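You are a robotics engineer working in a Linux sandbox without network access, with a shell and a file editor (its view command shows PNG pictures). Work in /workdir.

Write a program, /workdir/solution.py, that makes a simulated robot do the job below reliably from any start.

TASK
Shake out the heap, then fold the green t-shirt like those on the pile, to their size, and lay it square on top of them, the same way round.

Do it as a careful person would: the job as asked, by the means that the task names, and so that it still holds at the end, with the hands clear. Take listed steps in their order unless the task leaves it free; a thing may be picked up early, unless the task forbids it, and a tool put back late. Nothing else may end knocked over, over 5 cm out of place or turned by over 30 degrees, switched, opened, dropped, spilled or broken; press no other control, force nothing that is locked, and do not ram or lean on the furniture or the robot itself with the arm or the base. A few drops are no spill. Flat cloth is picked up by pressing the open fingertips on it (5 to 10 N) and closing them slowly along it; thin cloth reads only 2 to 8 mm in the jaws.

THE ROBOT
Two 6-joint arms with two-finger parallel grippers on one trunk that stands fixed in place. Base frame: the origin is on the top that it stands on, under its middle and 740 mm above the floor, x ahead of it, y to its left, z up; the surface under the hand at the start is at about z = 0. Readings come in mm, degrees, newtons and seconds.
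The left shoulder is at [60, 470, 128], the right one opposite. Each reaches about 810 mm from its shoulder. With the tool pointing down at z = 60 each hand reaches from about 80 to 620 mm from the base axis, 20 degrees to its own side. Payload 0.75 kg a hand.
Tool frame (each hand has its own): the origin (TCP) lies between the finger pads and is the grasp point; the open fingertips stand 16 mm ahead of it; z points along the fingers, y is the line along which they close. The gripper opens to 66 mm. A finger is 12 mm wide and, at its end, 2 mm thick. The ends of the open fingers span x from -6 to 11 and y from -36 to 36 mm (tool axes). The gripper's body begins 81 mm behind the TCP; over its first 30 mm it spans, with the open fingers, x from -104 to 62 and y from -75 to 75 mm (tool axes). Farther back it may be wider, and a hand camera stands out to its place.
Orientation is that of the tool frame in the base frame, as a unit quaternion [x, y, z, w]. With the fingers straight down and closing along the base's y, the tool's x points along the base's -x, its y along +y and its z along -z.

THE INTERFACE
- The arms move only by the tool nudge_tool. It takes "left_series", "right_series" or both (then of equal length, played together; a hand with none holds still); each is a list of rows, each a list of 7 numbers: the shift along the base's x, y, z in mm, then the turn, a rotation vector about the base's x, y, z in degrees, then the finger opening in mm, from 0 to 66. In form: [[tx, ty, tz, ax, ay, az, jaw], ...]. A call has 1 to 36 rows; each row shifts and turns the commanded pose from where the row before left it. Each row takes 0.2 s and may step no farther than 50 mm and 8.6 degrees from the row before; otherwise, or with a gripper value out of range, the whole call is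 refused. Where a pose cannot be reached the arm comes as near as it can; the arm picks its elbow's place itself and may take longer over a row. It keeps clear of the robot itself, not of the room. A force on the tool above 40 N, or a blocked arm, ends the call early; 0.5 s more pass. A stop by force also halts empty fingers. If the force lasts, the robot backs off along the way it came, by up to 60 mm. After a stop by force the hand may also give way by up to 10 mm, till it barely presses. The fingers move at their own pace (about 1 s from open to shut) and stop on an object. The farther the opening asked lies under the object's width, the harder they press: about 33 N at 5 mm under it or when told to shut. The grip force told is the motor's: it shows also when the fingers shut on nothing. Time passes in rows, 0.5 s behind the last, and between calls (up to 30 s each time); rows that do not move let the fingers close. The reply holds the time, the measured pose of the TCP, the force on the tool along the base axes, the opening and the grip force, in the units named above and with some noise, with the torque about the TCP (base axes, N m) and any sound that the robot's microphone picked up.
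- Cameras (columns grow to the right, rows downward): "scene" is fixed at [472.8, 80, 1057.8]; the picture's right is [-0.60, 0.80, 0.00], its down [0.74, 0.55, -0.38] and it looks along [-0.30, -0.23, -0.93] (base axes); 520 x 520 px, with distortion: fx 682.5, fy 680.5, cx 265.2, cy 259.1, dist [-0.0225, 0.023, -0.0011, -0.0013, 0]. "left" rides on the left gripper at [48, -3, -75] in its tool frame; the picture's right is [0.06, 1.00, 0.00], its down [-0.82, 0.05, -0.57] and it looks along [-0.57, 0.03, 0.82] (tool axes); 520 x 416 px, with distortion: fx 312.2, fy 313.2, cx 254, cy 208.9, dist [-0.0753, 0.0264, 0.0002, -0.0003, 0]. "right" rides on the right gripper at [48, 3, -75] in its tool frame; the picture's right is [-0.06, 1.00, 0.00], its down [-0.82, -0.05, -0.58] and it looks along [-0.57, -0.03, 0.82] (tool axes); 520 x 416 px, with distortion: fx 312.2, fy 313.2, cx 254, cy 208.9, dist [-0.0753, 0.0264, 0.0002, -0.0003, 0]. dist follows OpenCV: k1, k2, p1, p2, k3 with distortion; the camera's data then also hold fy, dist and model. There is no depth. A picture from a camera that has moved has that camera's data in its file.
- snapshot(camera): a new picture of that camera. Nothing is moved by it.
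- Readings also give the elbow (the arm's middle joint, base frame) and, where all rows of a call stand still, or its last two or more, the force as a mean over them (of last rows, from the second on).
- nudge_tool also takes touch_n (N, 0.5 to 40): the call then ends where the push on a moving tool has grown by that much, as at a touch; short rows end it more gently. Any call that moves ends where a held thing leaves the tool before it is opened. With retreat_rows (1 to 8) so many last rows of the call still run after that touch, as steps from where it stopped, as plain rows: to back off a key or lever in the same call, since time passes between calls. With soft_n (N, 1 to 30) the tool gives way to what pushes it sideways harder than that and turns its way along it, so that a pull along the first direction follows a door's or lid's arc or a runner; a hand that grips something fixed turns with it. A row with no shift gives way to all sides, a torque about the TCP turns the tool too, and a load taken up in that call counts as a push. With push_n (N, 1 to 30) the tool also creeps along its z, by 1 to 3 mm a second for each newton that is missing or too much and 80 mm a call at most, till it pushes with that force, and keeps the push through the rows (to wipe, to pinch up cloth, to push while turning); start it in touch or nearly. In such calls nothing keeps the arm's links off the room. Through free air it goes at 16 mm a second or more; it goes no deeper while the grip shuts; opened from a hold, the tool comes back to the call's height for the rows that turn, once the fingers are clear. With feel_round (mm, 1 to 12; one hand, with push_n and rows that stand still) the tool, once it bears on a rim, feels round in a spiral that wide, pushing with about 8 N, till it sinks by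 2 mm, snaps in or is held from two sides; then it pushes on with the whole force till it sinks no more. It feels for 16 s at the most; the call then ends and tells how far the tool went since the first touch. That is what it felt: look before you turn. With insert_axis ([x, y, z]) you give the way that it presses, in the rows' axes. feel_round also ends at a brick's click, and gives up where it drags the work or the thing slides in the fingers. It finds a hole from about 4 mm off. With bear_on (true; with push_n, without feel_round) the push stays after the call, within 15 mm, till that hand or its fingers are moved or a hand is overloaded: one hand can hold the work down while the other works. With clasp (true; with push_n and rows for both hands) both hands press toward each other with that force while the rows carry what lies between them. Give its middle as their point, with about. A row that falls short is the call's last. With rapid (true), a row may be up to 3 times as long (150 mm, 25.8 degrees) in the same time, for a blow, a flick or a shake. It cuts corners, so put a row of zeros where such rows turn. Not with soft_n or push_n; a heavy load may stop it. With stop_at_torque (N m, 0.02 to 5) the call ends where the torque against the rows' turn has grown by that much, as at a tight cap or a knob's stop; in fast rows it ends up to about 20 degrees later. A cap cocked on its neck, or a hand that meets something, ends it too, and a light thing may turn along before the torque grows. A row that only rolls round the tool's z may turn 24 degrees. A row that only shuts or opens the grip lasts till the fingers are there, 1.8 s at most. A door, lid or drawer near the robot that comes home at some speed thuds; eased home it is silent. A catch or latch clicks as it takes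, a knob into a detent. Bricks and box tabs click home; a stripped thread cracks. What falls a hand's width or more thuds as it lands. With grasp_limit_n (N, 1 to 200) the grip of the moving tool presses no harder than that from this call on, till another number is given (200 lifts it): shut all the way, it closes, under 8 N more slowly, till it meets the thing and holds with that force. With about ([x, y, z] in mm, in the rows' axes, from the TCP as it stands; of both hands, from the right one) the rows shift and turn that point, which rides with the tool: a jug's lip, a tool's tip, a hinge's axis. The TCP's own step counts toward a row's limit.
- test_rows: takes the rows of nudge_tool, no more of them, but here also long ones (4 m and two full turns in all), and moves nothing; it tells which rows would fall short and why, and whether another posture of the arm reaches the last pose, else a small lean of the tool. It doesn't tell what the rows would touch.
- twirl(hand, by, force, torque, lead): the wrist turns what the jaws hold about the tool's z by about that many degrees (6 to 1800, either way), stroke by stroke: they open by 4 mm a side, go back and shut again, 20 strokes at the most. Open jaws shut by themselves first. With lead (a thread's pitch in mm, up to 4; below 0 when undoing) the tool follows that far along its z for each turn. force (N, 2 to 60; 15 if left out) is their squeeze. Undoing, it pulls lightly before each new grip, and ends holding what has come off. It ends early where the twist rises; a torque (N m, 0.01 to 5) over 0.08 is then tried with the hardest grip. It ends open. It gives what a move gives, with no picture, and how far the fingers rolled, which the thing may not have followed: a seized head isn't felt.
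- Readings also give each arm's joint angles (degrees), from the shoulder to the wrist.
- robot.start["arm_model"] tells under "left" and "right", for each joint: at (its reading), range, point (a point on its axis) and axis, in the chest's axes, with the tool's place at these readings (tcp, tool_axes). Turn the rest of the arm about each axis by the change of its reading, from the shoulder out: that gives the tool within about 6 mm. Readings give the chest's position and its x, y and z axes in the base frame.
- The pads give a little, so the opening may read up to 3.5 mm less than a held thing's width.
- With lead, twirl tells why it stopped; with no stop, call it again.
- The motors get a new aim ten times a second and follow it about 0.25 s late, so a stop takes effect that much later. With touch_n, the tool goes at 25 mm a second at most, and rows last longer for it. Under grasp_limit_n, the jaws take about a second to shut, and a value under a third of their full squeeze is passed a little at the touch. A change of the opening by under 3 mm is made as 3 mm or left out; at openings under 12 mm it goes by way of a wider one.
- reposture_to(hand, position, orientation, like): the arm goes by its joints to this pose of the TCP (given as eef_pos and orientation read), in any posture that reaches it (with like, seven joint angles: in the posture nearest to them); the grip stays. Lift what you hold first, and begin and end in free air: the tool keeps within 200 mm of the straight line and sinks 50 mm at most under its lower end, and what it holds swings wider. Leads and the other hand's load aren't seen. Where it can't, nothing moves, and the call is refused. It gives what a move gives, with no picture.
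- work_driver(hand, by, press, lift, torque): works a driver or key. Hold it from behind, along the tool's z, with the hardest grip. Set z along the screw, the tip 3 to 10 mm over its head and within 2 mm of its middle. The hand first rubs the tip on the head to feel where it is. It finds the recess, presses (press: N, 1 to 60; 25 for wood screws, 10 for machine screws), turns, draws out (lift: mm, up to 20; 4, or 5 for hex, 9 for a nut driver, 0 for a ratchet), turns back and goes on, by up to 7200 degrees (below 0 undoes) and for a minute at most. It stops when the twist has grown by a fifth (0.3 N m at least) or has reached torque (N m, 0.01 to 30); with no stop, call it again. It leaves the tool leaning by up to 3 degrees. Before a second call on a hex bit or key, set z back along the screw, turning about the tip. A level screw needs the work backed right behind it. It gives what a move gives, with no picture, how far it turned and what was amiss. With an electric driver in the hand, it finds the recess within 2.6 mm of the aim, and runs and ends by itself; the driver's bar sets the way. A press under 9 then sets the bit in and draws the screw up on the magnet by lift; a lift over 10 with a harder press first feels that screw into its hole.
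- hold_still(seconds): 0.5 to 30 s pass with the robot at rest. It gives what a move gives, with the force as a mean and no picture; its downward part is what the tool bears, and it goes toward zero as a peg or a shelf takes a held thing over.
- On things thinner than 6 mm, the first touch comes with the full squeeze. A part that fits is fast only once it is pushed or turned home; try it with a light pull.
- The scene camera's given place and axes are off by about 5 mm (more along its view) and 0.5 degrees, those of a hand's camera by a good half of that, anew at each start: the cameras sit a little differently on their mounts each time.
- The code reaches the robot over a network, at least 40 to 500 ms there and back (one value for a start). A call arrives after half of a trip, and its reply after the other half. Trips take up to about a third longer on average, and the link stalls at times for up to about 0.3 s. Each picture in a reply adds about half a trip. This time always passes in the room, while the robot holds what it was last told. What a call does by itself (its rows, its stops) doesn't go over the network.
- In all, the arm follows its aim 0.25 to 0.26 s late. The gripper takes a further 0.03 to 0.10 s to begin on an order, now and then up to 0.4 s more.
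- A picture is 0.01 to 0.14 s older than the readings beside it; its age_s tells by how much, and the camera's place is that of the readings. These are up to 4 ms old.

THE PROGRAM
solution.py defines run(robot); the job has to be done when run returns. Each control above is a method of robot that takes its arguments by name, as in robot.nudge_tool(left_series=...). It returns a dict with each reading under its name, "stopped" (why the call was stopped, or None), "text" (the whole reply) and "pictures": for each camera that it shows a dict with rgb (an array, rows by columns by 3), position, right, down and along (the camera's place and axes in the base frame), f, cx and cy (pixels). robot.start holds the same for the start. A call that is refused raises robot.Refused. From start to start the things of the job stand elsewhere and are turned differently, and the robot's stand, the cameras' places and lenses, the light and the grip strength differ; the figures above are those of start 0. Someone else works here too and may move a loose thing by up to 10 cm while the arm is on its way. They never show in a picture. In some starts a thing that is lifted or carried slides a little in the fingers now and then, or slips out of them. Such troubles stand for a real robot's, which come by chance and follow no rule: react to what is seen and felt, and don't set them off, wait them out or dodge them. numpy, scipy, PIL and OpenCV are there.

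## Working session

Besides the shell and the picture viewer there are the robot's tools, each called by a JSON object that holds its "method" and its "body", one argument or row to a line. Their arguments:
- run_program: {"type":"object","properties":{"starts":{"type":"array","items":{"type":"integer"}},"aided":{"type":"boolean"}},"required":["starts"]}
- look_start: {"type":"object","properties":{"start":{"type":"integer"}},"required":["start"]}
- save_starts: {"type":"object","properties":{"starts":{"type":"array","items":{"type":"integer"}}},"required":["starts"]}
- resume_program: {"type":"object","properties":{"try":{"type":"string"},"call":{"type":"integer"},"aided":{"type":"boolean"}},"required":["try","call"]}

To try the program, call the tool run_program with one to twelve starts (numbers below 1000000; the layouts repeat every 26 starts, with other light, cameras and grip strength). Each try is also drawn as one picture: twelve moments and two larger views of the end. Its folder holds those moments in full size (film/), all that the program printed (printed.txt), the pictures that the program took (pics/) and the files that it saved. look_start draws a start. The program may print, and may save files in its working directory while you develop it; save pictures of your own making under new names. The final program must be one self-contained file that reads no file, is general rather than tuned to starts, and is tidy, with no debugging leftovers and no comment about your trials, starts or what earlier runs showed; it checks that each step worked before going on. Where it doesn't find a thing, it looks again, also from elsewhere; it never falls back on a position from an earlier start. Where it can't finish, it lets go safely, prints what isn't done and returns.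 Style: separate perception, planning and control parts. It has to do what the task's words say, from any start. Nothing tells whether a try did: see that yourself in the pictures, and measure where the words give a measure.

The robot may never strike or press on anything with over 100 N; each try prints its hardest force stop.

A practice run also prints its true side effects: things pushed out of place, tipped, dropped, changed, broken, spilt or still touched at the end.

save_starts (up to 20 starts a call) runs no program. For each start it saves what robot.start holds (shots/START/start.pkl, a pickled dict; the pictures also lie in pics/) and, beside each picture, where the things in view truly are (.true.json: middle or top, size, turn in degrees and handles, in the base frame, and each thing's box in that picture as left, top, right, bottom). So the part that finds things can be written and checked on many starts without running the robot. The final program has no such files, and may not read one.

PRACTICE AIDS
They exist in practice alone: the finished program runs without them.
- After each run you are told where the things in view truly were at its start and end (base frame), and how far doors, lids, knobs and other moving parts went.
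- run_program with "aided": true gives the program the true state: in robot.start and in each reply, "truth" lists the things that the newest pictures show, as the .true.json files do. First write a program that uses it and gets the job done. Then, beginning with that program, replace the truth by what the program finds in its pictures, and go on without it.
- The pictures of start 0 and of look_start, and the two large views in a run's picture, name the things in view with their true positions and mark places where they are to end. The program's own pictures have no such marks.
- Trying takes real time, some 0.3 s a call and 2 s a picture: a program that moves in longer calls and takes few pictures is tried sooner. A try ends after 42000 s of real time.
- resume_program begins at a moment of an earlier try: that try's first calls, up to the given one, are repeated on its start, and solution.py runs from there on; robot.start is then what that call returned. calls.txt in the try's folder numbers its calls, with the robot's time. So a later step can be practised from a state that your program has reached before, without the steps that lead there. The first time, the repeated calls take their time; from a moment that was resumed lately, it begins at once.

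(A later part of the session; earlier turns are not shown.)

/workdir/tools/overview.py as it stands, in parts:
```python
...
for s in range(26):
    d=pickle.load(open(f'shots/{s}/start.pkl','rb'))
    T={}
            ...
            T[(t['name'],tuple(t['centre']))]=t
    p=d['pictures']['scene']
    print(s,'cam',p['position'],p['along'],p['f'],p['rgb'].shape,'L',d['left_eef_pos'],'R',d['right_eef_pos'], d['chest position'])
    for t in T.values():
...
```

View /workdir/view/ov1.png

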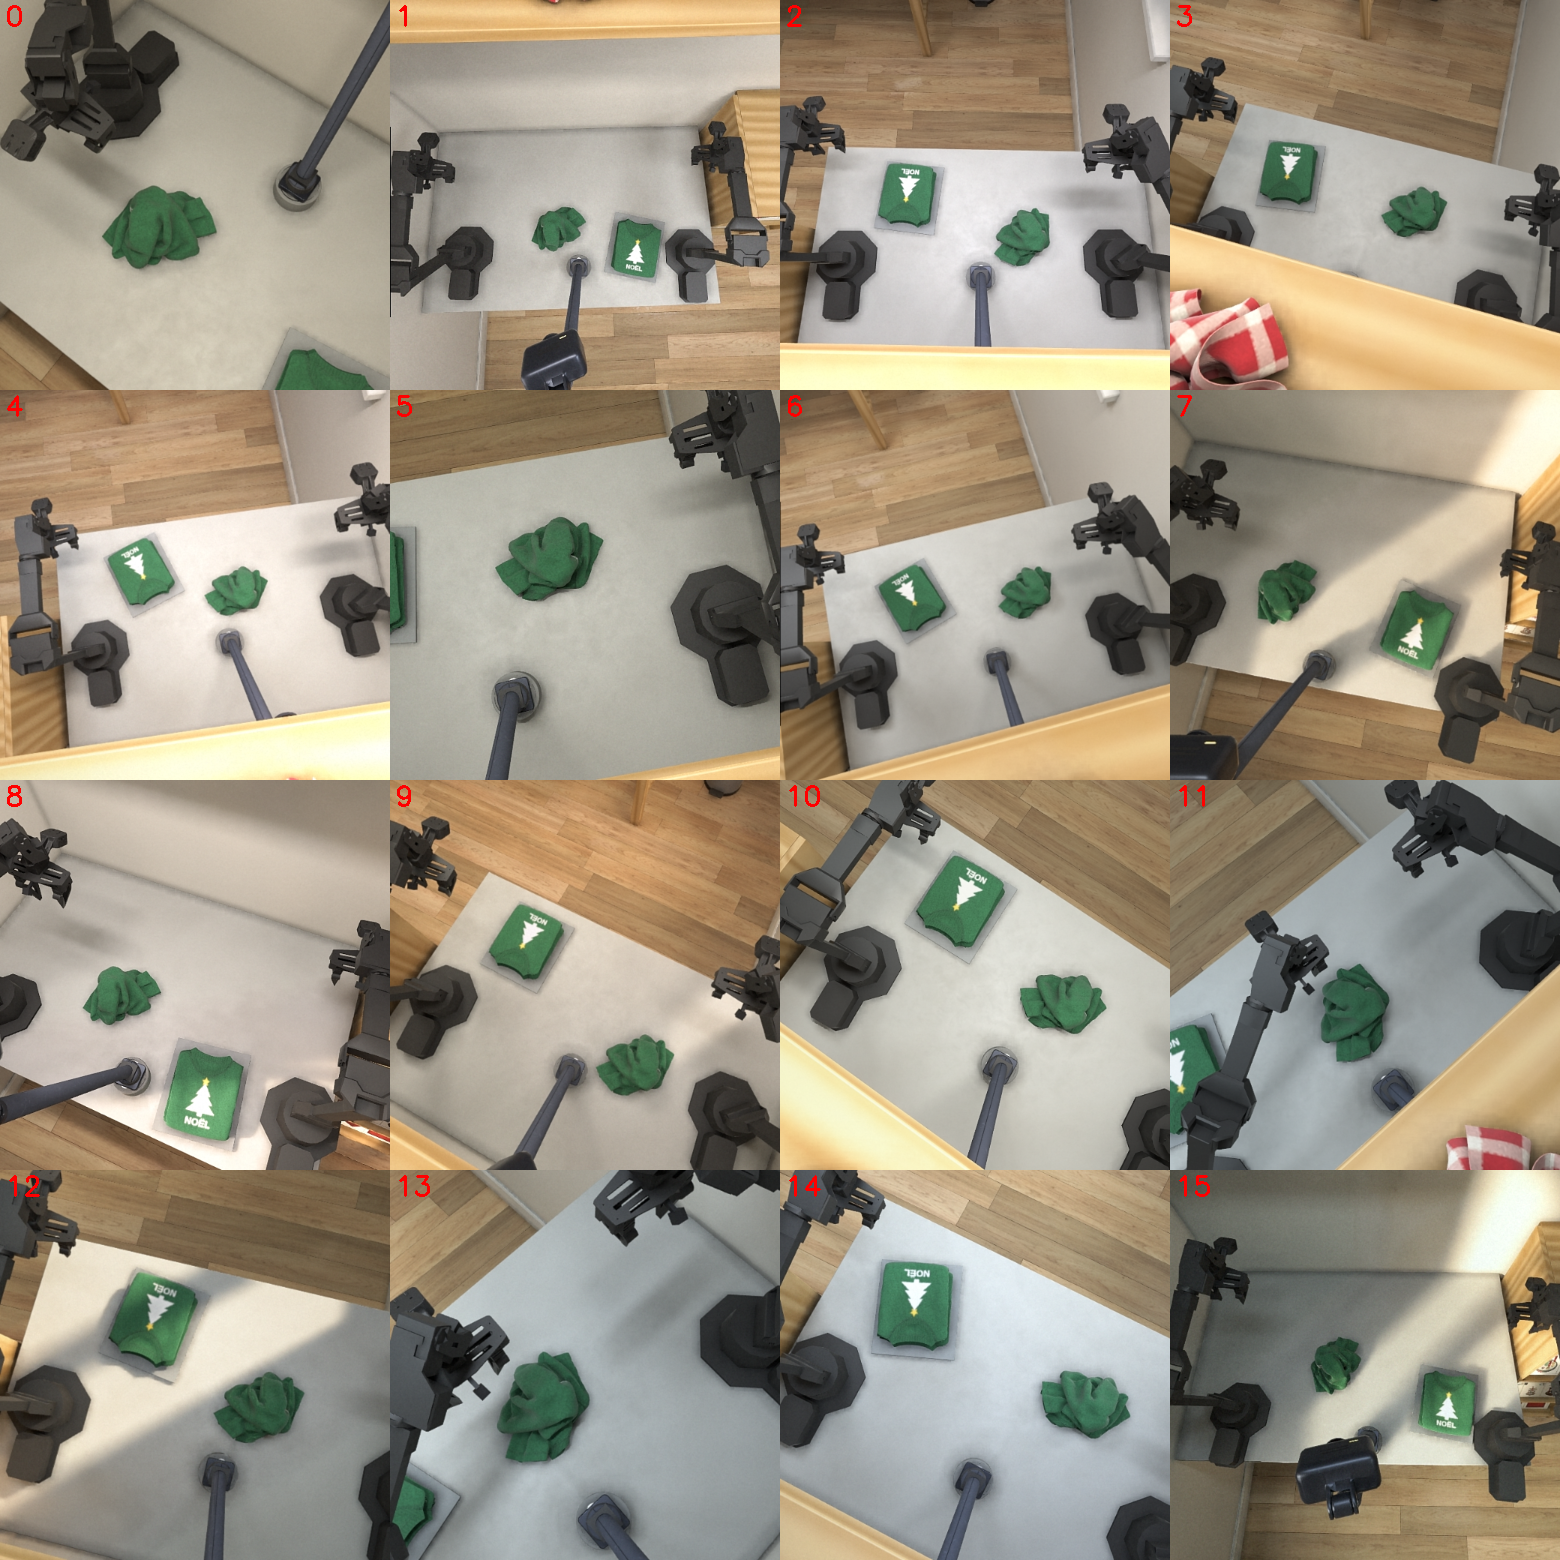

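View /workdir/view/ov2.png

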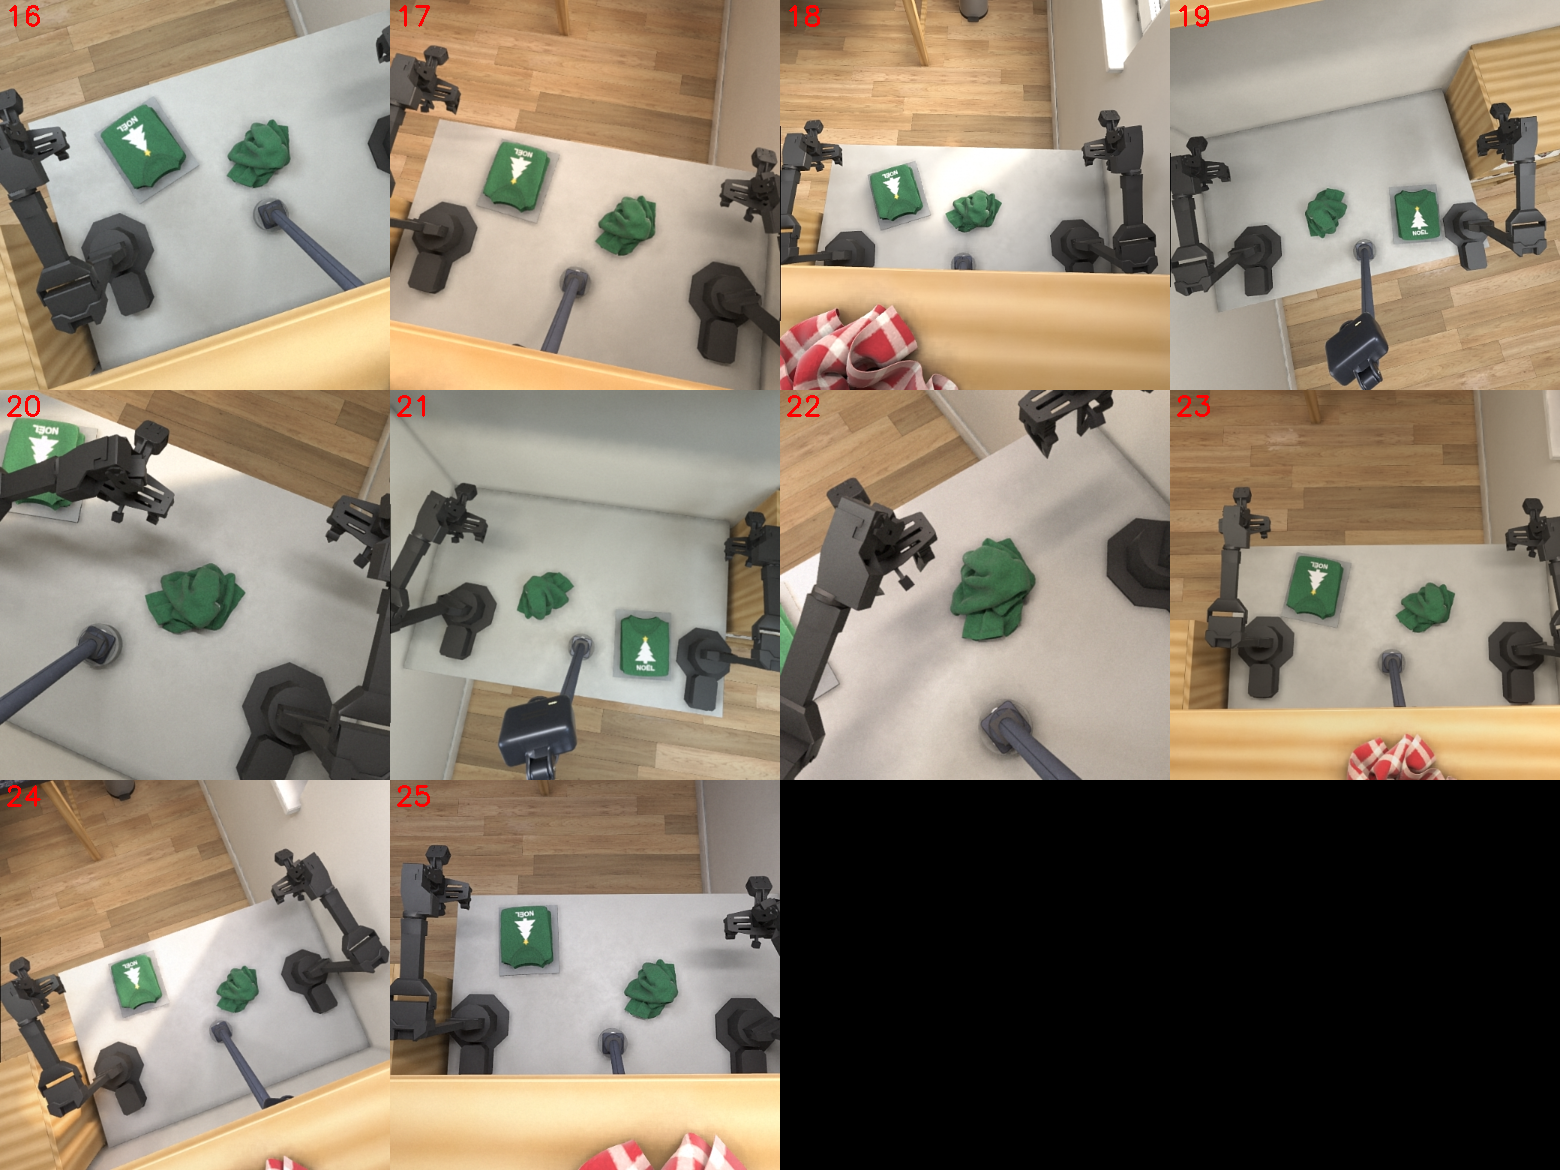

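```bash
cd /workdir; cat > tools/geo.py <<'E'
import numpy as np, cv2, json, pickle
def project(p, P):
    P=np.asarray(P,float)-np.asarray(p['position'])
    z=P@np.asarray(p['along']); x=P@np.asarray(p['right'])/z; y=P@np.asarray(p['down'])/z
    k1,k2,p1,p2,k3=p['dist']; r2=x*x+y*y; g=1+k1*r2+k2*r2**2+k3*r2**3
    u=p['cx']+p['f']*(x*g+2*p1*x*y+p2*(r2+2*x*x)); v=p['cy']+p['fy']*(y*g+p1*(r2+2*y*y)+2*p2*x*y)
    u=np.where((z>0)&(r2<2.5),u,-1e4)
    return np.stack([u,v],-1)
def topdown(p,z=0,xr=(-300,750),yr=(-750,750),mm=3,grid=True):
    xs=np.arange(xr[1],xr[0],-mm); ys=np.arange(yr[1],yr[0],-mm)
    X,Y=np.meshgrid(xs,ys,indexing='ij')
    uv=project(p,np.stack([X,Y,X*0+z],-1)).astype(np.float32)
    im=cv2.remap(p['rgb'][:,:,::-1].copy(),uv[...,0],uv[...,1],cv2.INTER_CUBIC)
    if grid:
        o=im.copy()
        for x in range(-1000,1000,100):
            r=int((xr[1]-x)/mm); cv2.line(o,(0,r),(im.shape[1],r),(255,0,0) if x else (0,0,255),1); cv2.putText(im,str(x),(0,r),0,0.35,(0,255,255),1)
            c=int((yr[1]-x)/mm); cv2.line(o,(c,0),(c,im.shape[0]),(255,0,0) if x else (0,0,255),1); cv2.putText(im,str(x),(c,10),0,0.35,(0,255,255),1)
        im=cv2.addWeighted(im,.75,o,.25,0)
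    return im
def loadpic(path):
    p=json.load(open(path.replace('.png','.json'))); p['rgb']=cv2.imread(path)[:,:,::-1].copy()
    return p
def sheet(ims,n):
    ims=list(ims)
    h=max(i.shape[0] for i in ims); w=max(i.shape[1] for i in ims)
    ims=[cv2.copyMakeBorder(i,0,h-i.shape[0],0,w-i.shape[1],0) for i in ims]
    while len(ims)%n: ims.append(ims[0]*0)
    return np.vstack([np.hstack(ims[i:i+n]) for i in range(0,len(ims),n)])
E
cat > tools/o2.py <<'E'
from geo import *
ims=[]
for s in range(26):
    d=pickle.load(open(f'shots/{s}/start.pkl','rb'))
    im=topdown(d['pictures']['scene'],mm=4)
    cv2.putText(im,str(s),(25,45),0,0.9,(0,0,255),2); ims.append(im)
cv2.imwrite('view/ov1.png',sheet(ims,5))
E
python3 tools/o2.py
```

```text
(no output)
```

View /workdir/view/ov1.png

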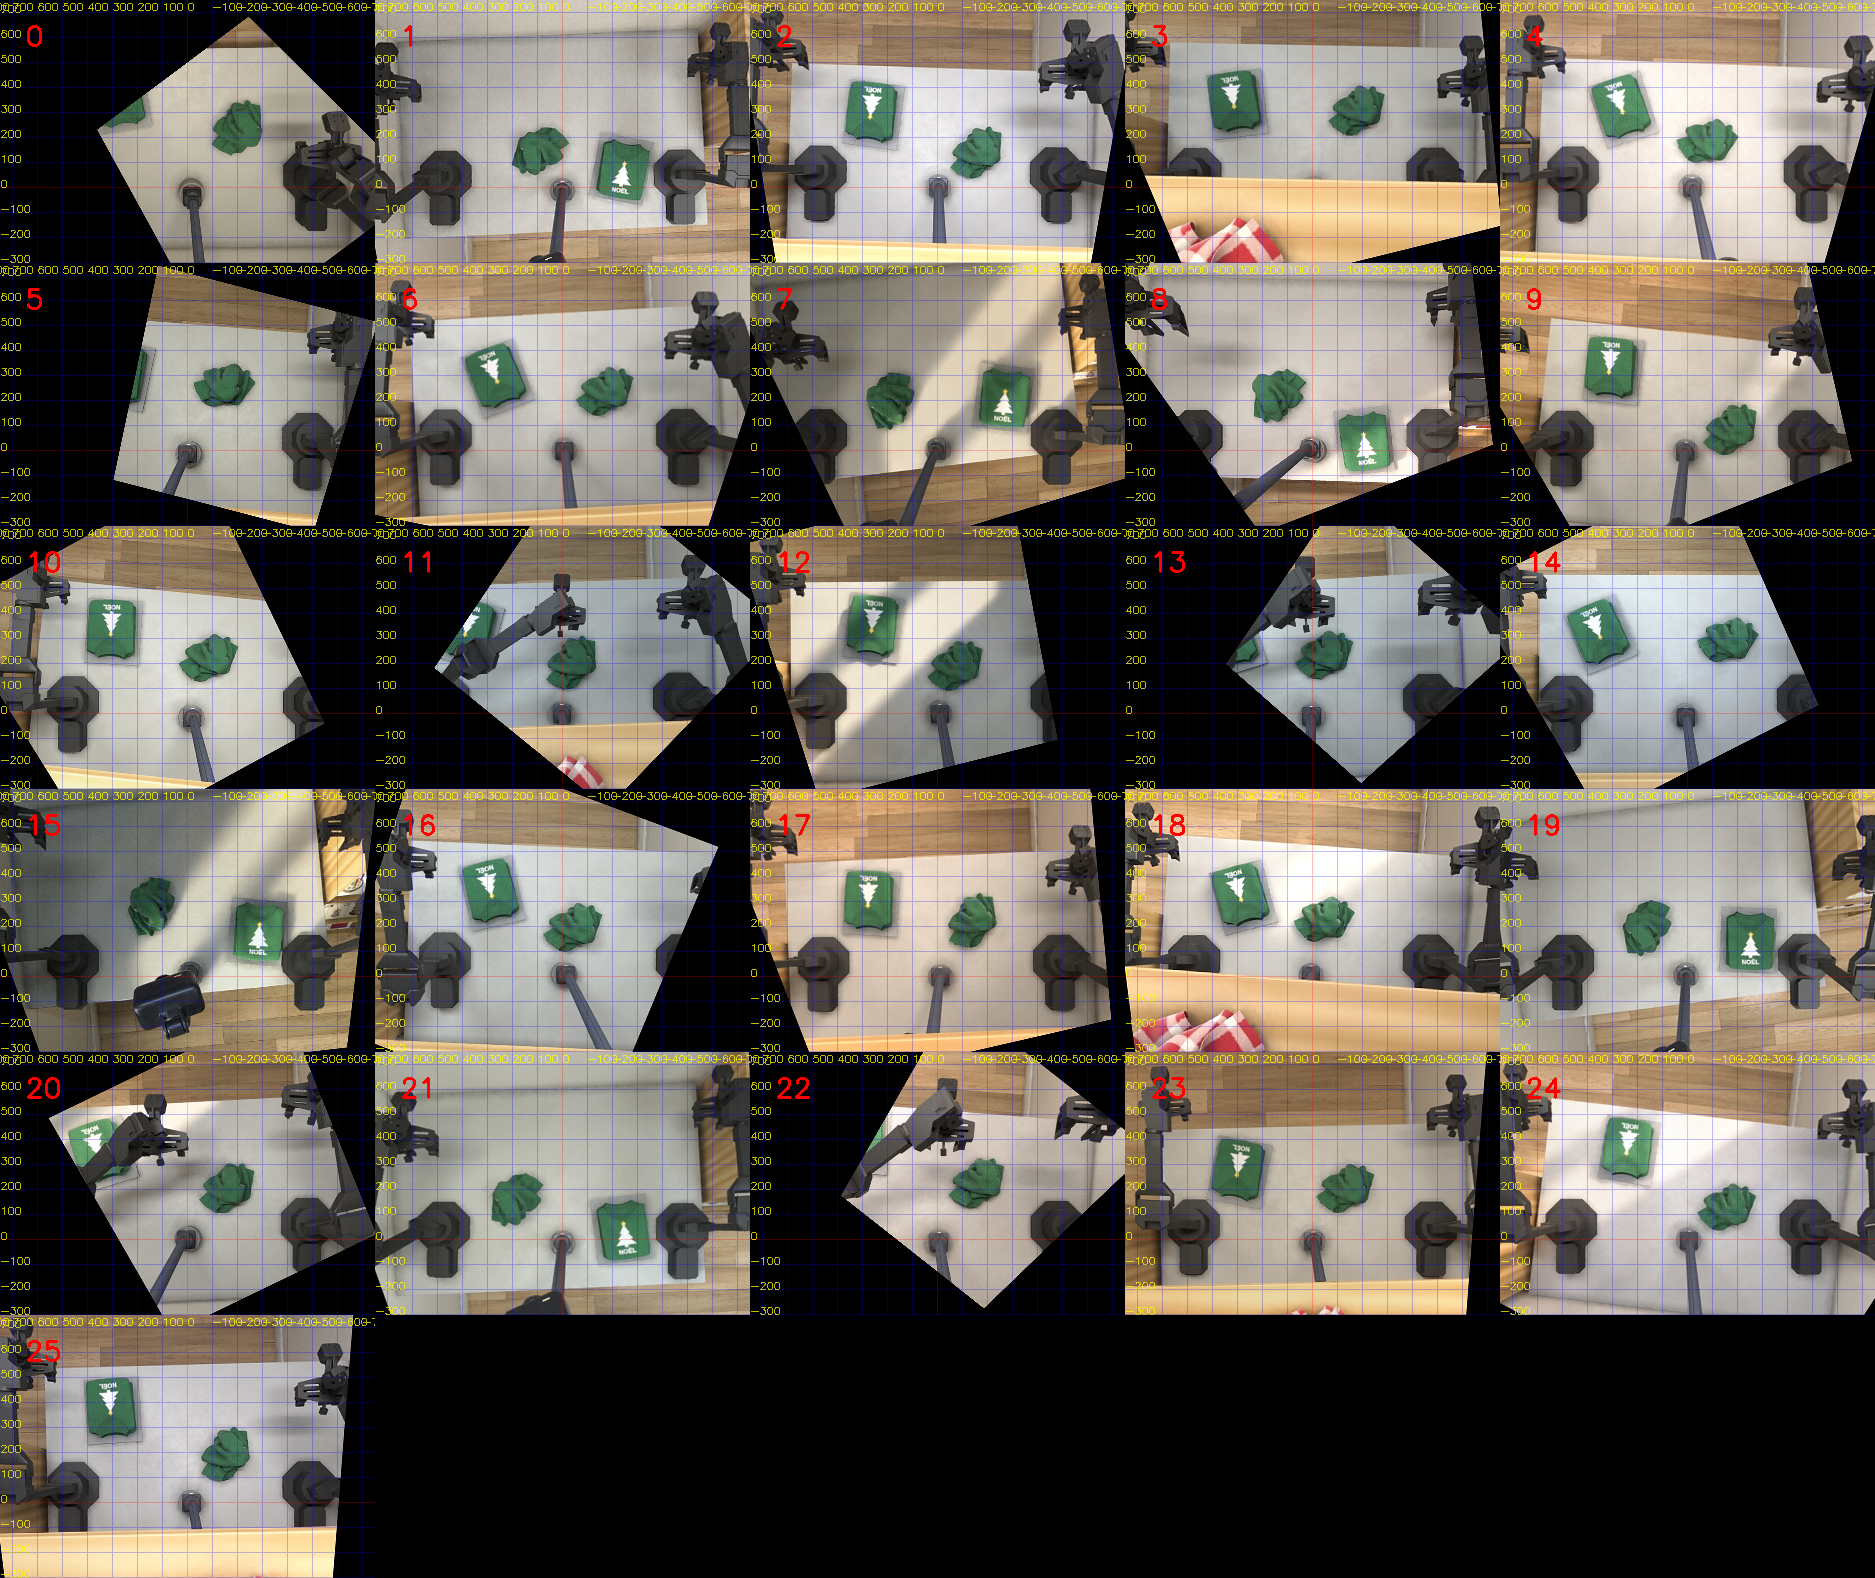

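```bash
cd /workdir; mkdir -p exp; cat > exp/lib0.py <<'E'
import numpy as np, cv2, time, json, pickle
from scipy.spatial.transform import Rotation as Rot, Slerp
DOWN=np.array([[-1.,0,0],[0,1,0],[0,0,-1]])
def Rz(d): return Rot.from_euler('z',d,degrees=True).as_matrix()
def Ry(d): return Rot.from_euler('y',d,degrees=True).as_matrix()
def Rx(d): return Rot.from_euler('x',d,degrees=True).as_matrix()
class Bot:
    def __init__(s,robot):
        s.r=robot; s.last=robot.start; s.jaw={h:robot.start[h+'_grip_width'] for h in('left','right')}
        s.jaw={h:(66 if v>60 else 0 if v<12 else v) for h,v in s.jaw.items()}
        s.cmd={h:s.pose(h) for h in('left','right')}
    def pose(s,h):
        return np.array(s.last[h+'_eef_pos'],float),Rot.from_quat(s.last[h+'_orientation']).as_matrix()
    def show(s,tag=''):
        l=s.last
        print(tag,'t',l['clock'],'wall %.1f'%(time.time()%10000),'stop',l['stopped'],'pics',list(l.get('pictures',{})))
        for h in('left','right'):
            print('   ',h,l[h+'_eef_pos'],'cmd',np.round(s.cmd[h][0]),'F',l[h+'_ft_force'],'w',l[h+'_grip_width'],l[h+'_finger_force'],'q',l[h+'_joint angles'])
        for t in l.get('truth',[]) or []:
            if isinstance(t,dict) and t.get('name')=='green t-shirt': print('    ',t)
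    def rows(s,rows,**kw):
        s.last=s.r.nudge_tool(**{h+'_series':[[float(v) for v in x] for x in r] for h,r in rows.items()},**kw)
        for h,r in rows.items():
            p,R=s.cmd[h]
            for x in r:
                p=p+np.array(x[:3]); R=Rot.from_rotvec(x[3:6],degrees=True).as_matrix()@R
            s.cmd[h]=(p,R); s.jaw[h]=r[-1][6]
            if s.last['stopped'] or 'push_n' in kw: s.cmd[h]=s.pose(h)
        return s.last
    def go(s,step=40,turn=8,**tg):
        kw={k:tg.pop(k) for k in list(tg) if k not in('left','right')}
        n=1;D={}
        for h,t in tg.items():
            p0,R0=s.cmd[h]; p=np.array(t[0],float); R=t[1] if len(t)>1 and t[1] is not None else R0
            j=t[2] if len(t)>2 else s.jaw[h]
            d=p-p0; w=Rot.from_matrix(R@R0.T).as_rotvec(degrees=True); D[h]=(d,w,j)
            n=max(n,int(np.ceil(np.linalg.norm(d)/step)),int(np.ceil(np.linalg.norm(w)/turn)))
        k=n
        while k>0:
            m=min(k,36); k-=m
            s.rows({h:[list(d/n)+list(w/n)+[j]]*m for h,(d,w,j) in D.items()},**kw)
            if s.last['stopped']: break
        return s.last
    def snap(s,c):
        r=s.r.snapshot(camera=c); s.lastsnap=r; return r['pictures'][c]
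E
cat > exp/e1.py <<'E'
def run(robot):
    b=Bot(robot); b.show('start')
    print(type(robot), [a for a in dir(robot) if not a.startswith('_')])
    print(robot.start['truth'])
    c=[t for t in robot.start['truth'] if t['name']=='green t-shirt'][0]['centre']
    b.go(left=([290,330,300],DOWN@Ry(0)),right=([c[0]-20,c[1],250],DOWN)); b.show('over'); print(b.last['text'])
    b.go(left=([420,310,250],Ry(30)@DOWN)); b.show('look')
    b.snap('left'); print(b.lastsnap['text']); b.snap('right')
    b.go(right=([c[0],c[1],130],DOWN)); b.show('pre')
    b.go(right=([c[0],c[1],40],DOWN),step=10); b.show('down'); print(b.last['text'])
    b.snap('right')
    b.rows({'right':[[0,0,0,0,0,0,0]]*3}); b.show('closed'); print(b.last['text'])
    b.go(right=([c[0]+80,c[1],450],DOWN)); b.show('lift'); print(b.last['text'])
    b.snap('scene'); b.show('snap')
    b.go(left=([300,300,300],Rz(-90)@Ry(-55)@DOWN)); b.show('side')
    b.snap('left'); print(b.lastsnap.get('truth'))
E
cat exp/lib0.py exp/e1.py > solution.py
```

```text
(no output)
```

{"method": "run_program", "body": {
  "starts": [25],
  "aided": true
}}

```text
start 25: the program ran to its end; ended at 17 s after 12 calls; force stops 0; side effects: tee is still touched; picture: runs/004_start25/film.png
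truly, at the start (base frame, mm): green t-shirt middle [190.0, -146.0, 32.0], its own corners (two of the hem, then the upper outer ends) [[266.0, -122.0, 1.0], [198.0, -147.0, 1.0], [119.0, -62.0, 1.0], [262.0, -207.0, 1.0]], the middle of its top edge [103.0, -144.0, 5.0], 21% lying open; folded green t-shirt middle [372.0, 315.0, 39.0], turned 95.0 degrees; folded green t-shirt middle [360.0, 308.0, 18.0], turned 92.0 degrees; pile board middle [367.0, 310.0, 4.0], turned 94.0 degrees
truly, at the end (base frame, mm): green t-shirt middle [255.0, -143.0, 316.0], its own corners (two of the hem, then the upper outer ends) [[305.0, -117.0, 234.0], [274.0, -145.0, 303.0], [179.0, -97.0, 261.0], [282.0, -184.0, 160.0]], the middle of its top edge [171.0, -142.0, 294.0], 13% lying open; folded green t-shirt middle [372.0, 315.0, 39.0], turned 95.0 degrees; folded green t-shirt middle [360.0, 308.0, 18.0], turned 92.0 degrees; pile board middle [367.0, 310.0, 4.0], turned 94.0 degrees
joint angles: [59.4, 15.6, 0.0, 38.9, -0.7, 126.1, 59.0]
right_elbow: [130.0, -350.9, 401.0]
right hand out of reach, approached as far as the arm can: row 10 (row 10: joint 5 at its end (1 is at the shoulder); short by 36.0 mm and 0.0 degrees)
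right joints allow a turn about the tool's z of: [110.0, -230.0]
chest position: [0.1, 0.0, 128.0]
chest axes: [[1.0, 0.0, 0.0], [0.0, 1.0, 0.0], [0.0, 0.0, 1.0]]
snap t 12.8 wall 4698.8 stop None pics []
    left [410.2, 313.0, 251.0] cmd [420. 310. 250.] F [-9.6, 1.6, -3.7] w 66.0 0.1 q [19.6, 23.8, 0.0, 56.9, 10.8, 125.6, 24.1]
    right [255.3, -143.7, 375.2] cmd [ 270. -146.  450.] F [-5.0, -7.5, -9.0] w 12.7 24.4 q [59.4, 15.6, 0.0, 38.9, -0.7, 126.1, 59.0]
     {'name': 'green t-shirt', 'centre': [255.0, -144.0, 316.0], 'corners': [[342.0, -107.0, 273.0], [168.0, -87.0, 273.0], [165.0, -162.0, 330.0], [329.0, -172.0, 316.0]], 'top_z': 403.0, 'own_corners': [[302.0, -119.0, 233.0], [274.0, -146.0, 303.0], [179.0, -97.0, 261.0], [281.0, -189.0, 161.0]], 'lies_open': 0.13, 'neck': [171.0, -142.0, 295.0]}
side t 16.6 wall 4740.2 stop None pics []
    left [293.6, 301.2, 302.6] cmd [300. 300. 300.] F [4.6, -0.2, 2.1] w 66.0 0.0 q [0.2, -23.4, 0.0, 116.5, 57.3, 88.6, -91.7]
    right [255.3, -143.6, 375.3] cmd [ 270. -146.  450.] F [-5.4, -6.8, -8.7] w 12.7 23.9 q [59.4, 15.6, 0.0, 38.8, -0.7, 126.1, 59.0]
     {'name': 'green t-shirt', 'centre': [255.0, -143.0, 316.0], 'corners': [[343.0, -106.0, 274.0], [168.0, -86.0, 273.0], [165.0, -162.0, 330.0], [329.0, -171.0, 316.0]], 'top_z': 403.0, 'own_corners': [[304.0, -117.0, 234.0], [274.0, -145.0, 303.0], [179.0, -97.0, 261.0], [282.0, -184.0, 160.0]], 'lies_open': 0.13, 'neck': [171.0, -142.0, 294.0]}
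[{'name': 'green t-shirt', 'centre': [255.0, -143.0, 316.0], 'corners': [[343.0, -106.0, 274.0], [168.0, -86.0, 273.0], [165.0, -162.0, 330.0], [329.0, -171.0, 316.0]], 'top_z': 403.0, 'own_corners': [[304.0, -117.0, 234.0], [274.0, -145.0, 303.0], [179.0, -97.0, 261.0], [282.0, -184.0, 160.0]], 'lies_open': 0.13, 'neck': [171.0, -142.0, 294.0]}, {'name': 'folded green t-shirt', 'centre': [372.0, 315.0, 39.0], 'size': [189.0, 229.0, 21.0], 'yaw': 95.0, 'tilt': 0, 'foot_top_z': [29.0, 50.0]}, {'name': 'folded green t-shirt', 'centre': [360.0, 308.0, 18.0], 'size': [189.0, 229.0, 21.0], 'yaw': 92.0, 'tilt': 0, 'foot_top_z': [6.0, 30.0]}, {'name': 'pile board', 'centre': [367.0, 310.0, 4.0], 'size': [220.0, 260.0, 8.0], 'yaw': 94.0, 'tilt': 0, 'foot_top_z': [0.0, 8.0]}]
```

```bash
cd /workdir; ls -R runs/004_start25 | head -50; cat runs/004_start25/calls.txt | cut -c1-200; head -c 6000 runs/004_start25/printed.txt | cut -c1-330
```

```text
runs/004_start25:
calls.txt
film
film.png
pics
printed.txt
solution.py

runs/004_start25/film:
00_0s.png
01_0s.png
02_5s.png
03_5s.png
04_5s.png
05_10s.png
06_10s.png
07_13s.png
08_13s.png
09_13s.png
10_17s.png
11_17s.png

runs/004_start25/pics:
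000_left.json
000_left.png
000_right.json
000_right.png
000_scene.json
000_scene.png
003_left.json
003_left.png
004_right.json
004_right.png
008_right.json
008_right.png
012_scene.json
012_scene.png
014_left.json
014_left.png
1 2.0 s nudge_tool
2 3.4 s nudge_tool
3 3.5 s snapshot
4 3.6 s snapshot
5 5.1 s nudge_tool
6 7.5 s nudge_tool
7 7.6 s snapshot
8 10.2 s nudge_tool
9 12.8 s nudge_tool
10 12.9 s snapshot
11 16.6 s nudge_tool
12 16.7 s snapshot
start t 0.0 wall 4622.8 stop None pics ['scene', 'right', 'left']
    left [395.4, 469.2, 269.4] cmd [395. 469. 269.] F [0.1, -0.5, -0.7] w 66.0 0.0 q [0.2, -3.3, 0.0, 86.0, -0.1, 98.6, 0.3]
    right [317.5, -335.8, 276.6] cmd [ 318. -336.  277.] F [-0.2, 0.3, 0.5] w 66.0 0.0 q [27.6, -11.9, 0.0, 93.7, -0.1, 99.2, 27.3]
     {'name': 'green t-shirt', 'centre': [190.0, -146.0, 32.0], 'corners': [[300.0, -171.0, 4.0], [116.0, -42.0, 8.0], [83.0, -126.0, 2.0], [283.0, -225.0, 3.0]], 'top_z': 111.0, 'own_corners': [[266.0, -122.0, 1.0], [198.0, -147.0, 1.0], [119.0, -62.0, 1.0], [262.0, -207.0, 1.0]], 'lies_open': 0.21, 'neck': [103.0, -144.0, 5.0]
<class '__main__.Robot'> ['Refused', 'start']
[{'name': 'green t-shirt', 'centre': [190.0, -146.0, 32.0], 'corners': [[300.0, -171.0, 4.0], [116.0, -42.0, 8.0], [83.0, -126.0, 2.0], [283.0, -225.0, 3.0]], 'top_z': 111.0, 'own_corners': [[266.0, -122.0, 1.0], [198.0, -147.0, 1.0], [119.0, -62.0, 1.0], [262.0, -207.0, 1.0]], 'lies_open': 0.21, 'neck': [103.0, -144.0, 5.0]}, {
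over t 2.0 wall 4623.8 stop None pics []
    left [292.4, 329.5, 299.9] cmd [290. 330. 300.] F [2.9, -1.6, -1.1] w 66.0 0.1 q [31.5, -14.9, 0.0, 92.2, -0.4, 103.2, 31.0]
    right [167.7, -149.3, 247.5] cmd [ 170. -146.  250.] F [-1.3, -5.0, -3.4] w 66.0 0.0 q [71.6, -3.5, 0.0, 90.4, -0.2, 93.8, 71.2]
     {'name': 'green t-shirt', 'centre': [190.0, -146.0, 32.0], 'corners': [[300.0, -171.0, 4.0], [116.0, -42.0, 8.0], [83.0, -126.0, 2.0], [283.0, -225.0, 3.0]], 'top_z': 111.0, 'own_corners': [[266.0, -122.0, 1.0], [198.0, -147.0, 1.0], [119.0, -62.0, 1.0], [262.0, -207.0, 1.0]], 'lies_open': 0.21, 'neck': [103.0, -144.0, 5.0]
clock: 2.0
left_eef_pos: [292.4, 329.5, 299.9]
left_orientation: [0.003, 1.0, 0.005, -0.001]
left_ft_force: [2.9, -1.6, -1.1]
left_ft_torque: [-0.05, -0.02, -0.1]
left_grip_width: 66.0
left_finger_force: 0.1
left_joint angles: [31.5, -14.9, 0.0, 92.2, -0.4, 103.2, 31.0]
left_elbow: [43.1, 480.1, 432.9]
right_eef_pos: [167.7, -149.3, 247.5]
right_orientation: [-0.003, 1.0, -0.006, 0.001]
right_ft_force: [-1.3, -5.0, -3.4]
right_ft_torque: [-0.07, 0.08, 0.1]
right_grip_width: 66.0
right_finger_force: 0.0
right_joint angles: [71.6, -3.5, 0.0, 90.4, -0.2, 93.8, 71.2]
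right_elbow: [72.9, -431.0, 430.9]
left joints allow a turn about the tool's z of: [200.0, -140.0]
right joints allow a turn about the tool's z of: [100.0, -240.0]
chest position: [0.1, 0.0, 128.0]
chest axes: [[1.0, 0.0, 0.0], [0.0, 1.0, 0.0], [0.0, 0.0, 1.0]]
look t 3.4 wall 4624.6 stop None pics []
    left [410.1, 313.3, 250.6] cmd [420. 310. 250.] F [-8.5, 2.9, -4.2] w 66.0 0.1 q [19.6, 23.7, 0.0, 57.2, 10.7, 125.4, 24.1]
    right [168.2, -148.8, 247.4] cmd [ 170. -146.  250.] F [-0.8, -4.8, -2.4] w 66.0 0.0 q [71.6, -3.4, 0.0, 90.3, -0.3, 93.8, 71.3]
     {'name': 'green t-shirt', 'centre': [190.0, -146.0, 32.0], 'corners': [[300.0, -171.0, 4.0], [116.0, -42.0, 8.0], [83.0, -126.0, 2.0], [283.0, -225.0, 3.0]], 'top_z': 111.0, 'own_corners': [[266.0, -122.0, 1.0], [198.0, -147.0, 1.0], [119.0, -62.0, 1.0], [262.0, -207.0, 1.0]], 'lies_open': 0.21, 'neck': [103.0, -144.0, 5.0]
taken
pre t 5.1 wall 4626.2 stop None pics []
    left [410.1, 313.0, 251.0] cmd [420. 310. 250.] F [-8.7, 2.7, -4.2] w 66.0 0.1 q [19.6, 23.8, 0.0, 56.9, 10.8, 125.6, 24.1]
    right [186.6, -146.1, 133.6] cmd [ 190. -146.  130.] F [-0.2, 1.6, 2.1] w 66.0 0.1 q [68.8, 0.4, 0.0, 107.9, -0.3, 71.3, 68.9]
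     {'name': 'green t-shirt', 'centre': [190.0, -146.0, 32.0], 'corners': [[300.0, -171.0, 4.0], [116.0, -42.0, 8.0], [83.0, -126.0, 2.0], [283.0, -225.0, 3.0]], 'top_z': 111.0, 'own_corners': [[266.0, -122.0, 1.0], [198.0, -147.0, 1.0], [119.0, -62.0, 1.0], [262.0, -207.0, 1.0]], 'lies_open': 0.21, 'neck': [103.0, -144.0, 5.0]
down t 7.5 wall 4638.3 stop None pics []
    left [410.1, 313.0, 251.0] cmd [420. 310. 250.] F [-8.4, 3.4, -4.6] w 66.0 0.0 q [19.6, 23.8, 0.0, 56.9, 10.8, 125.6, 24.1]
    right [188.8, -146.2, 43.8] cmd [ 190. -146.   40.] F [0.2, 1.6, 3.0] w 66.0 0.1 q [68.7, 8.3, 0.0, 116.9, -0.8, 54.6, 68.9]
     {'name': 'green t-shirt', 'centre': [193.0, -146.0, 21.0], 'corners': [[301.0, -169.0, 2.0], [116.0, -43.0, 9.0], [83.0, -127.0, 2.0], [283.0, -225.0, 3.0]], 'top_z': 70.0, 'own_corners': [[268.0, -122.0, 1.0], [198.0, -146.0, 1.0], [119.0, -62.0, 1.0], [262.0, -207.0, 1.0]], 'lies_open': 0.21, 'neck': [103.0, -143.0, 5.0]}
clock: 7.5
left_eef_pos: [410.1, 313.0, 251.0]
left_orientation: [-0.002, 0.97, 0.003, -0.242]
left_ft_force: [-8.4, 3.4, -4.6]
left_ft_torque: [0.01, -0.11, 0.07]
left_grip_width: 66.0
left_finger_force: 0.0
left_joint angles: [19.6, 23.8, 0.0, 56.9, 10.8, 125.6, 24.1]
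left_elbow: [225.0, 411.0, 378.9]
right_eef_pos: [188.8, -146.2, 43.8]
right_orientation: [-0.002, 1.0, 0.001, 0.007]
right_ft_force: [0.2, 1.6, 3.0]
right_ft_torque: [-0.01, 0.1, -0.03]
right_grip_width: 66.0
right_finger_force: 0.1
right_joint angles: [68.7, 8.3, 0.0, 116.9, -0.8, 54.6, 68.9]
right_elbow: [97.2, -375.0, 416.2]
right joints allow a turn about the tool's z of: [100.0, -240.0]
chest position: [0.1, 0.0, 128.0]
chest axes: [[1.0, 0.0, 0.0], [0.0, 1.0, 0.0], [0.0, 0.0, 1.0]]
closed t 10.2 wall 4667.6 stop None pics []
    left [410.1, 313.0, 251.0] cmd [420. 310. 250.] F [-8.9, 2.8, -5.1] w 66.0 0.0 q [19.6, 23.8, 0.0, 56.9, 10.8, 125.6, 24.1]
    right [189.3, -147.2, 42.6] cmd [ 190. -146.   40.] F [0.0, 1.7, 2.0] w 13.2 24.3 q [68.5, 8.3, 0.0, 117.2, -0.6, 54.2, 68.6]
     {'name': 'green t-shirt', 'centre': [194.0, -148.0, 21.0], 'corners': [[295.0, -126.0, 1.0], [117.0, -
```

View /workdir/runs/004_start25/film.png

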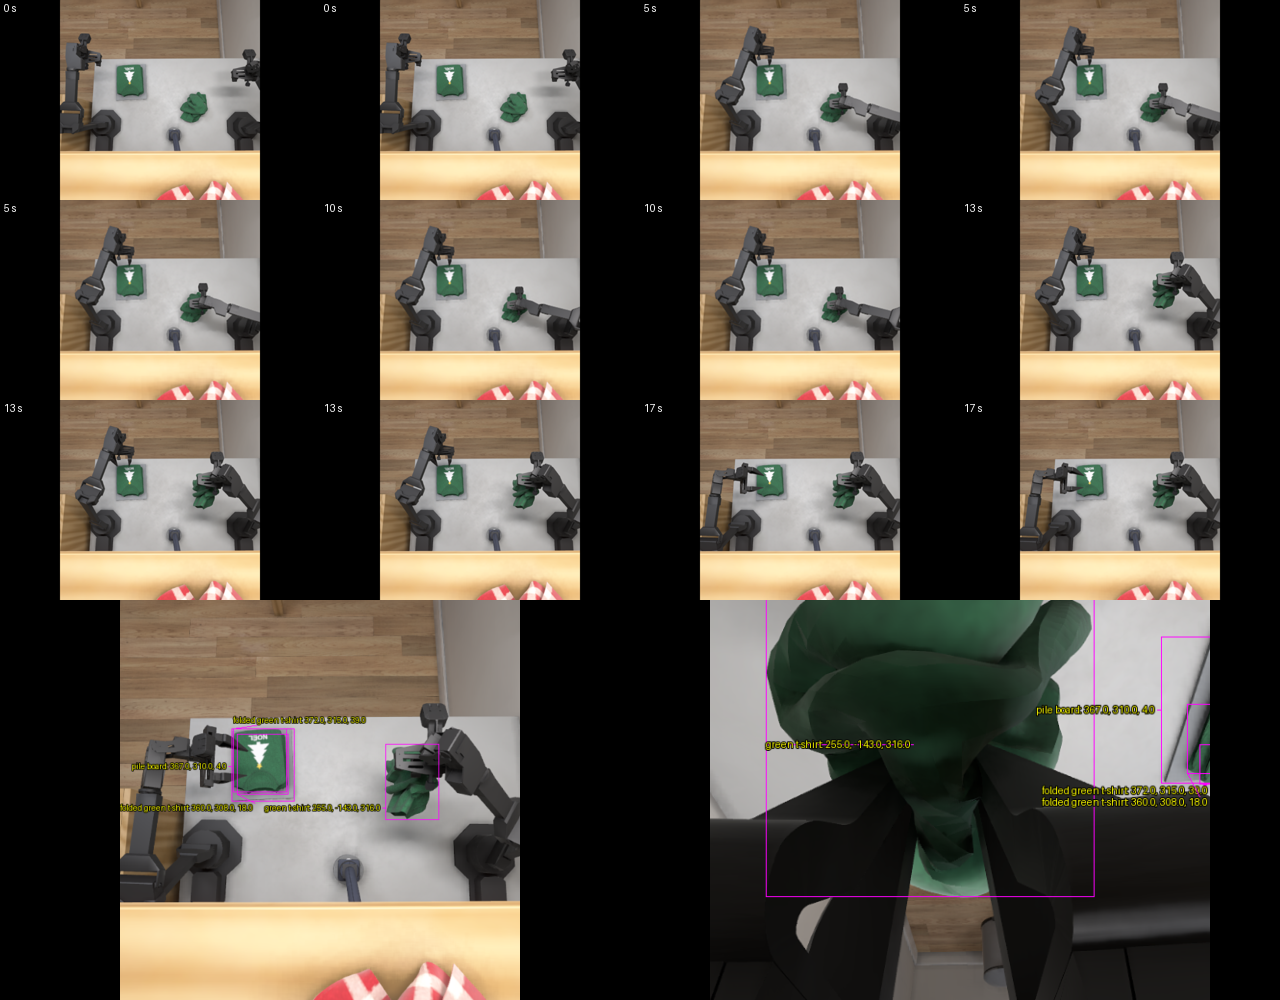

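```bash
cd /workdir; which gcc g++ cc clang tcc rustc go; python3 -V; python3 -c "
import pkgutil; print([m.name for m in pkgutil.iter_modules() if 'site-packages' in str(m.module_finder) or 'dist-packages' in str(m.module_finder)])"; cd tools; python3 -c "
from geo import *
import glob
f=['003_left','004_right','008_right','014_left']
cv2.imwrite('../view/a.png',sheet([cv2.resize(cv2.imread('../runs/004_start25/pics/%s.png'%n),None,fx=1.4,fy=1.4,interpolation=cv2.INTER_CUBIC) for n in f],2))"
```

```text
Python 3.13.15
['OpenGL', 'PIL', 'absl', 'etils', 'fsspec', 'glfw', 'importlib_resources', 'mujoco', 'numpy', 'scipy', 'typing_extensions', 'zipp']which: no gcc in (/usr/local/sbin:/usr/local/bin:/usr/sbin:/usr/bin:/sbin:/bin)
which: no g++ in (/usr/local/sbin:/usr/local/bin:/usr/sbin:/usr/bin:/sbin:/bin)
which: no cc in (/usr/local/sbin:/usr/local/bin:/usr/sbin:/usr/bin:/sbin:/bin)
which: no clang in (/usr/local/sbin:/usr/local/bin:/usr/sbin:/usr/bin:/sbin:/bin)
which: no tcc in (/usr/local/sbin:/usr/local/bin:/usr/sbin:/usr/bin:/sbin:/bin)
which: no rustc in (/usr/local/sbin:/usr/local/bin:/usr/sbin:/usr/bin:/sbin:/bin)
which: no go in (/usr/local/sbin:/usr/local/bin:/usr/sbin:/usr/bin:/sbin:/bin)
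```

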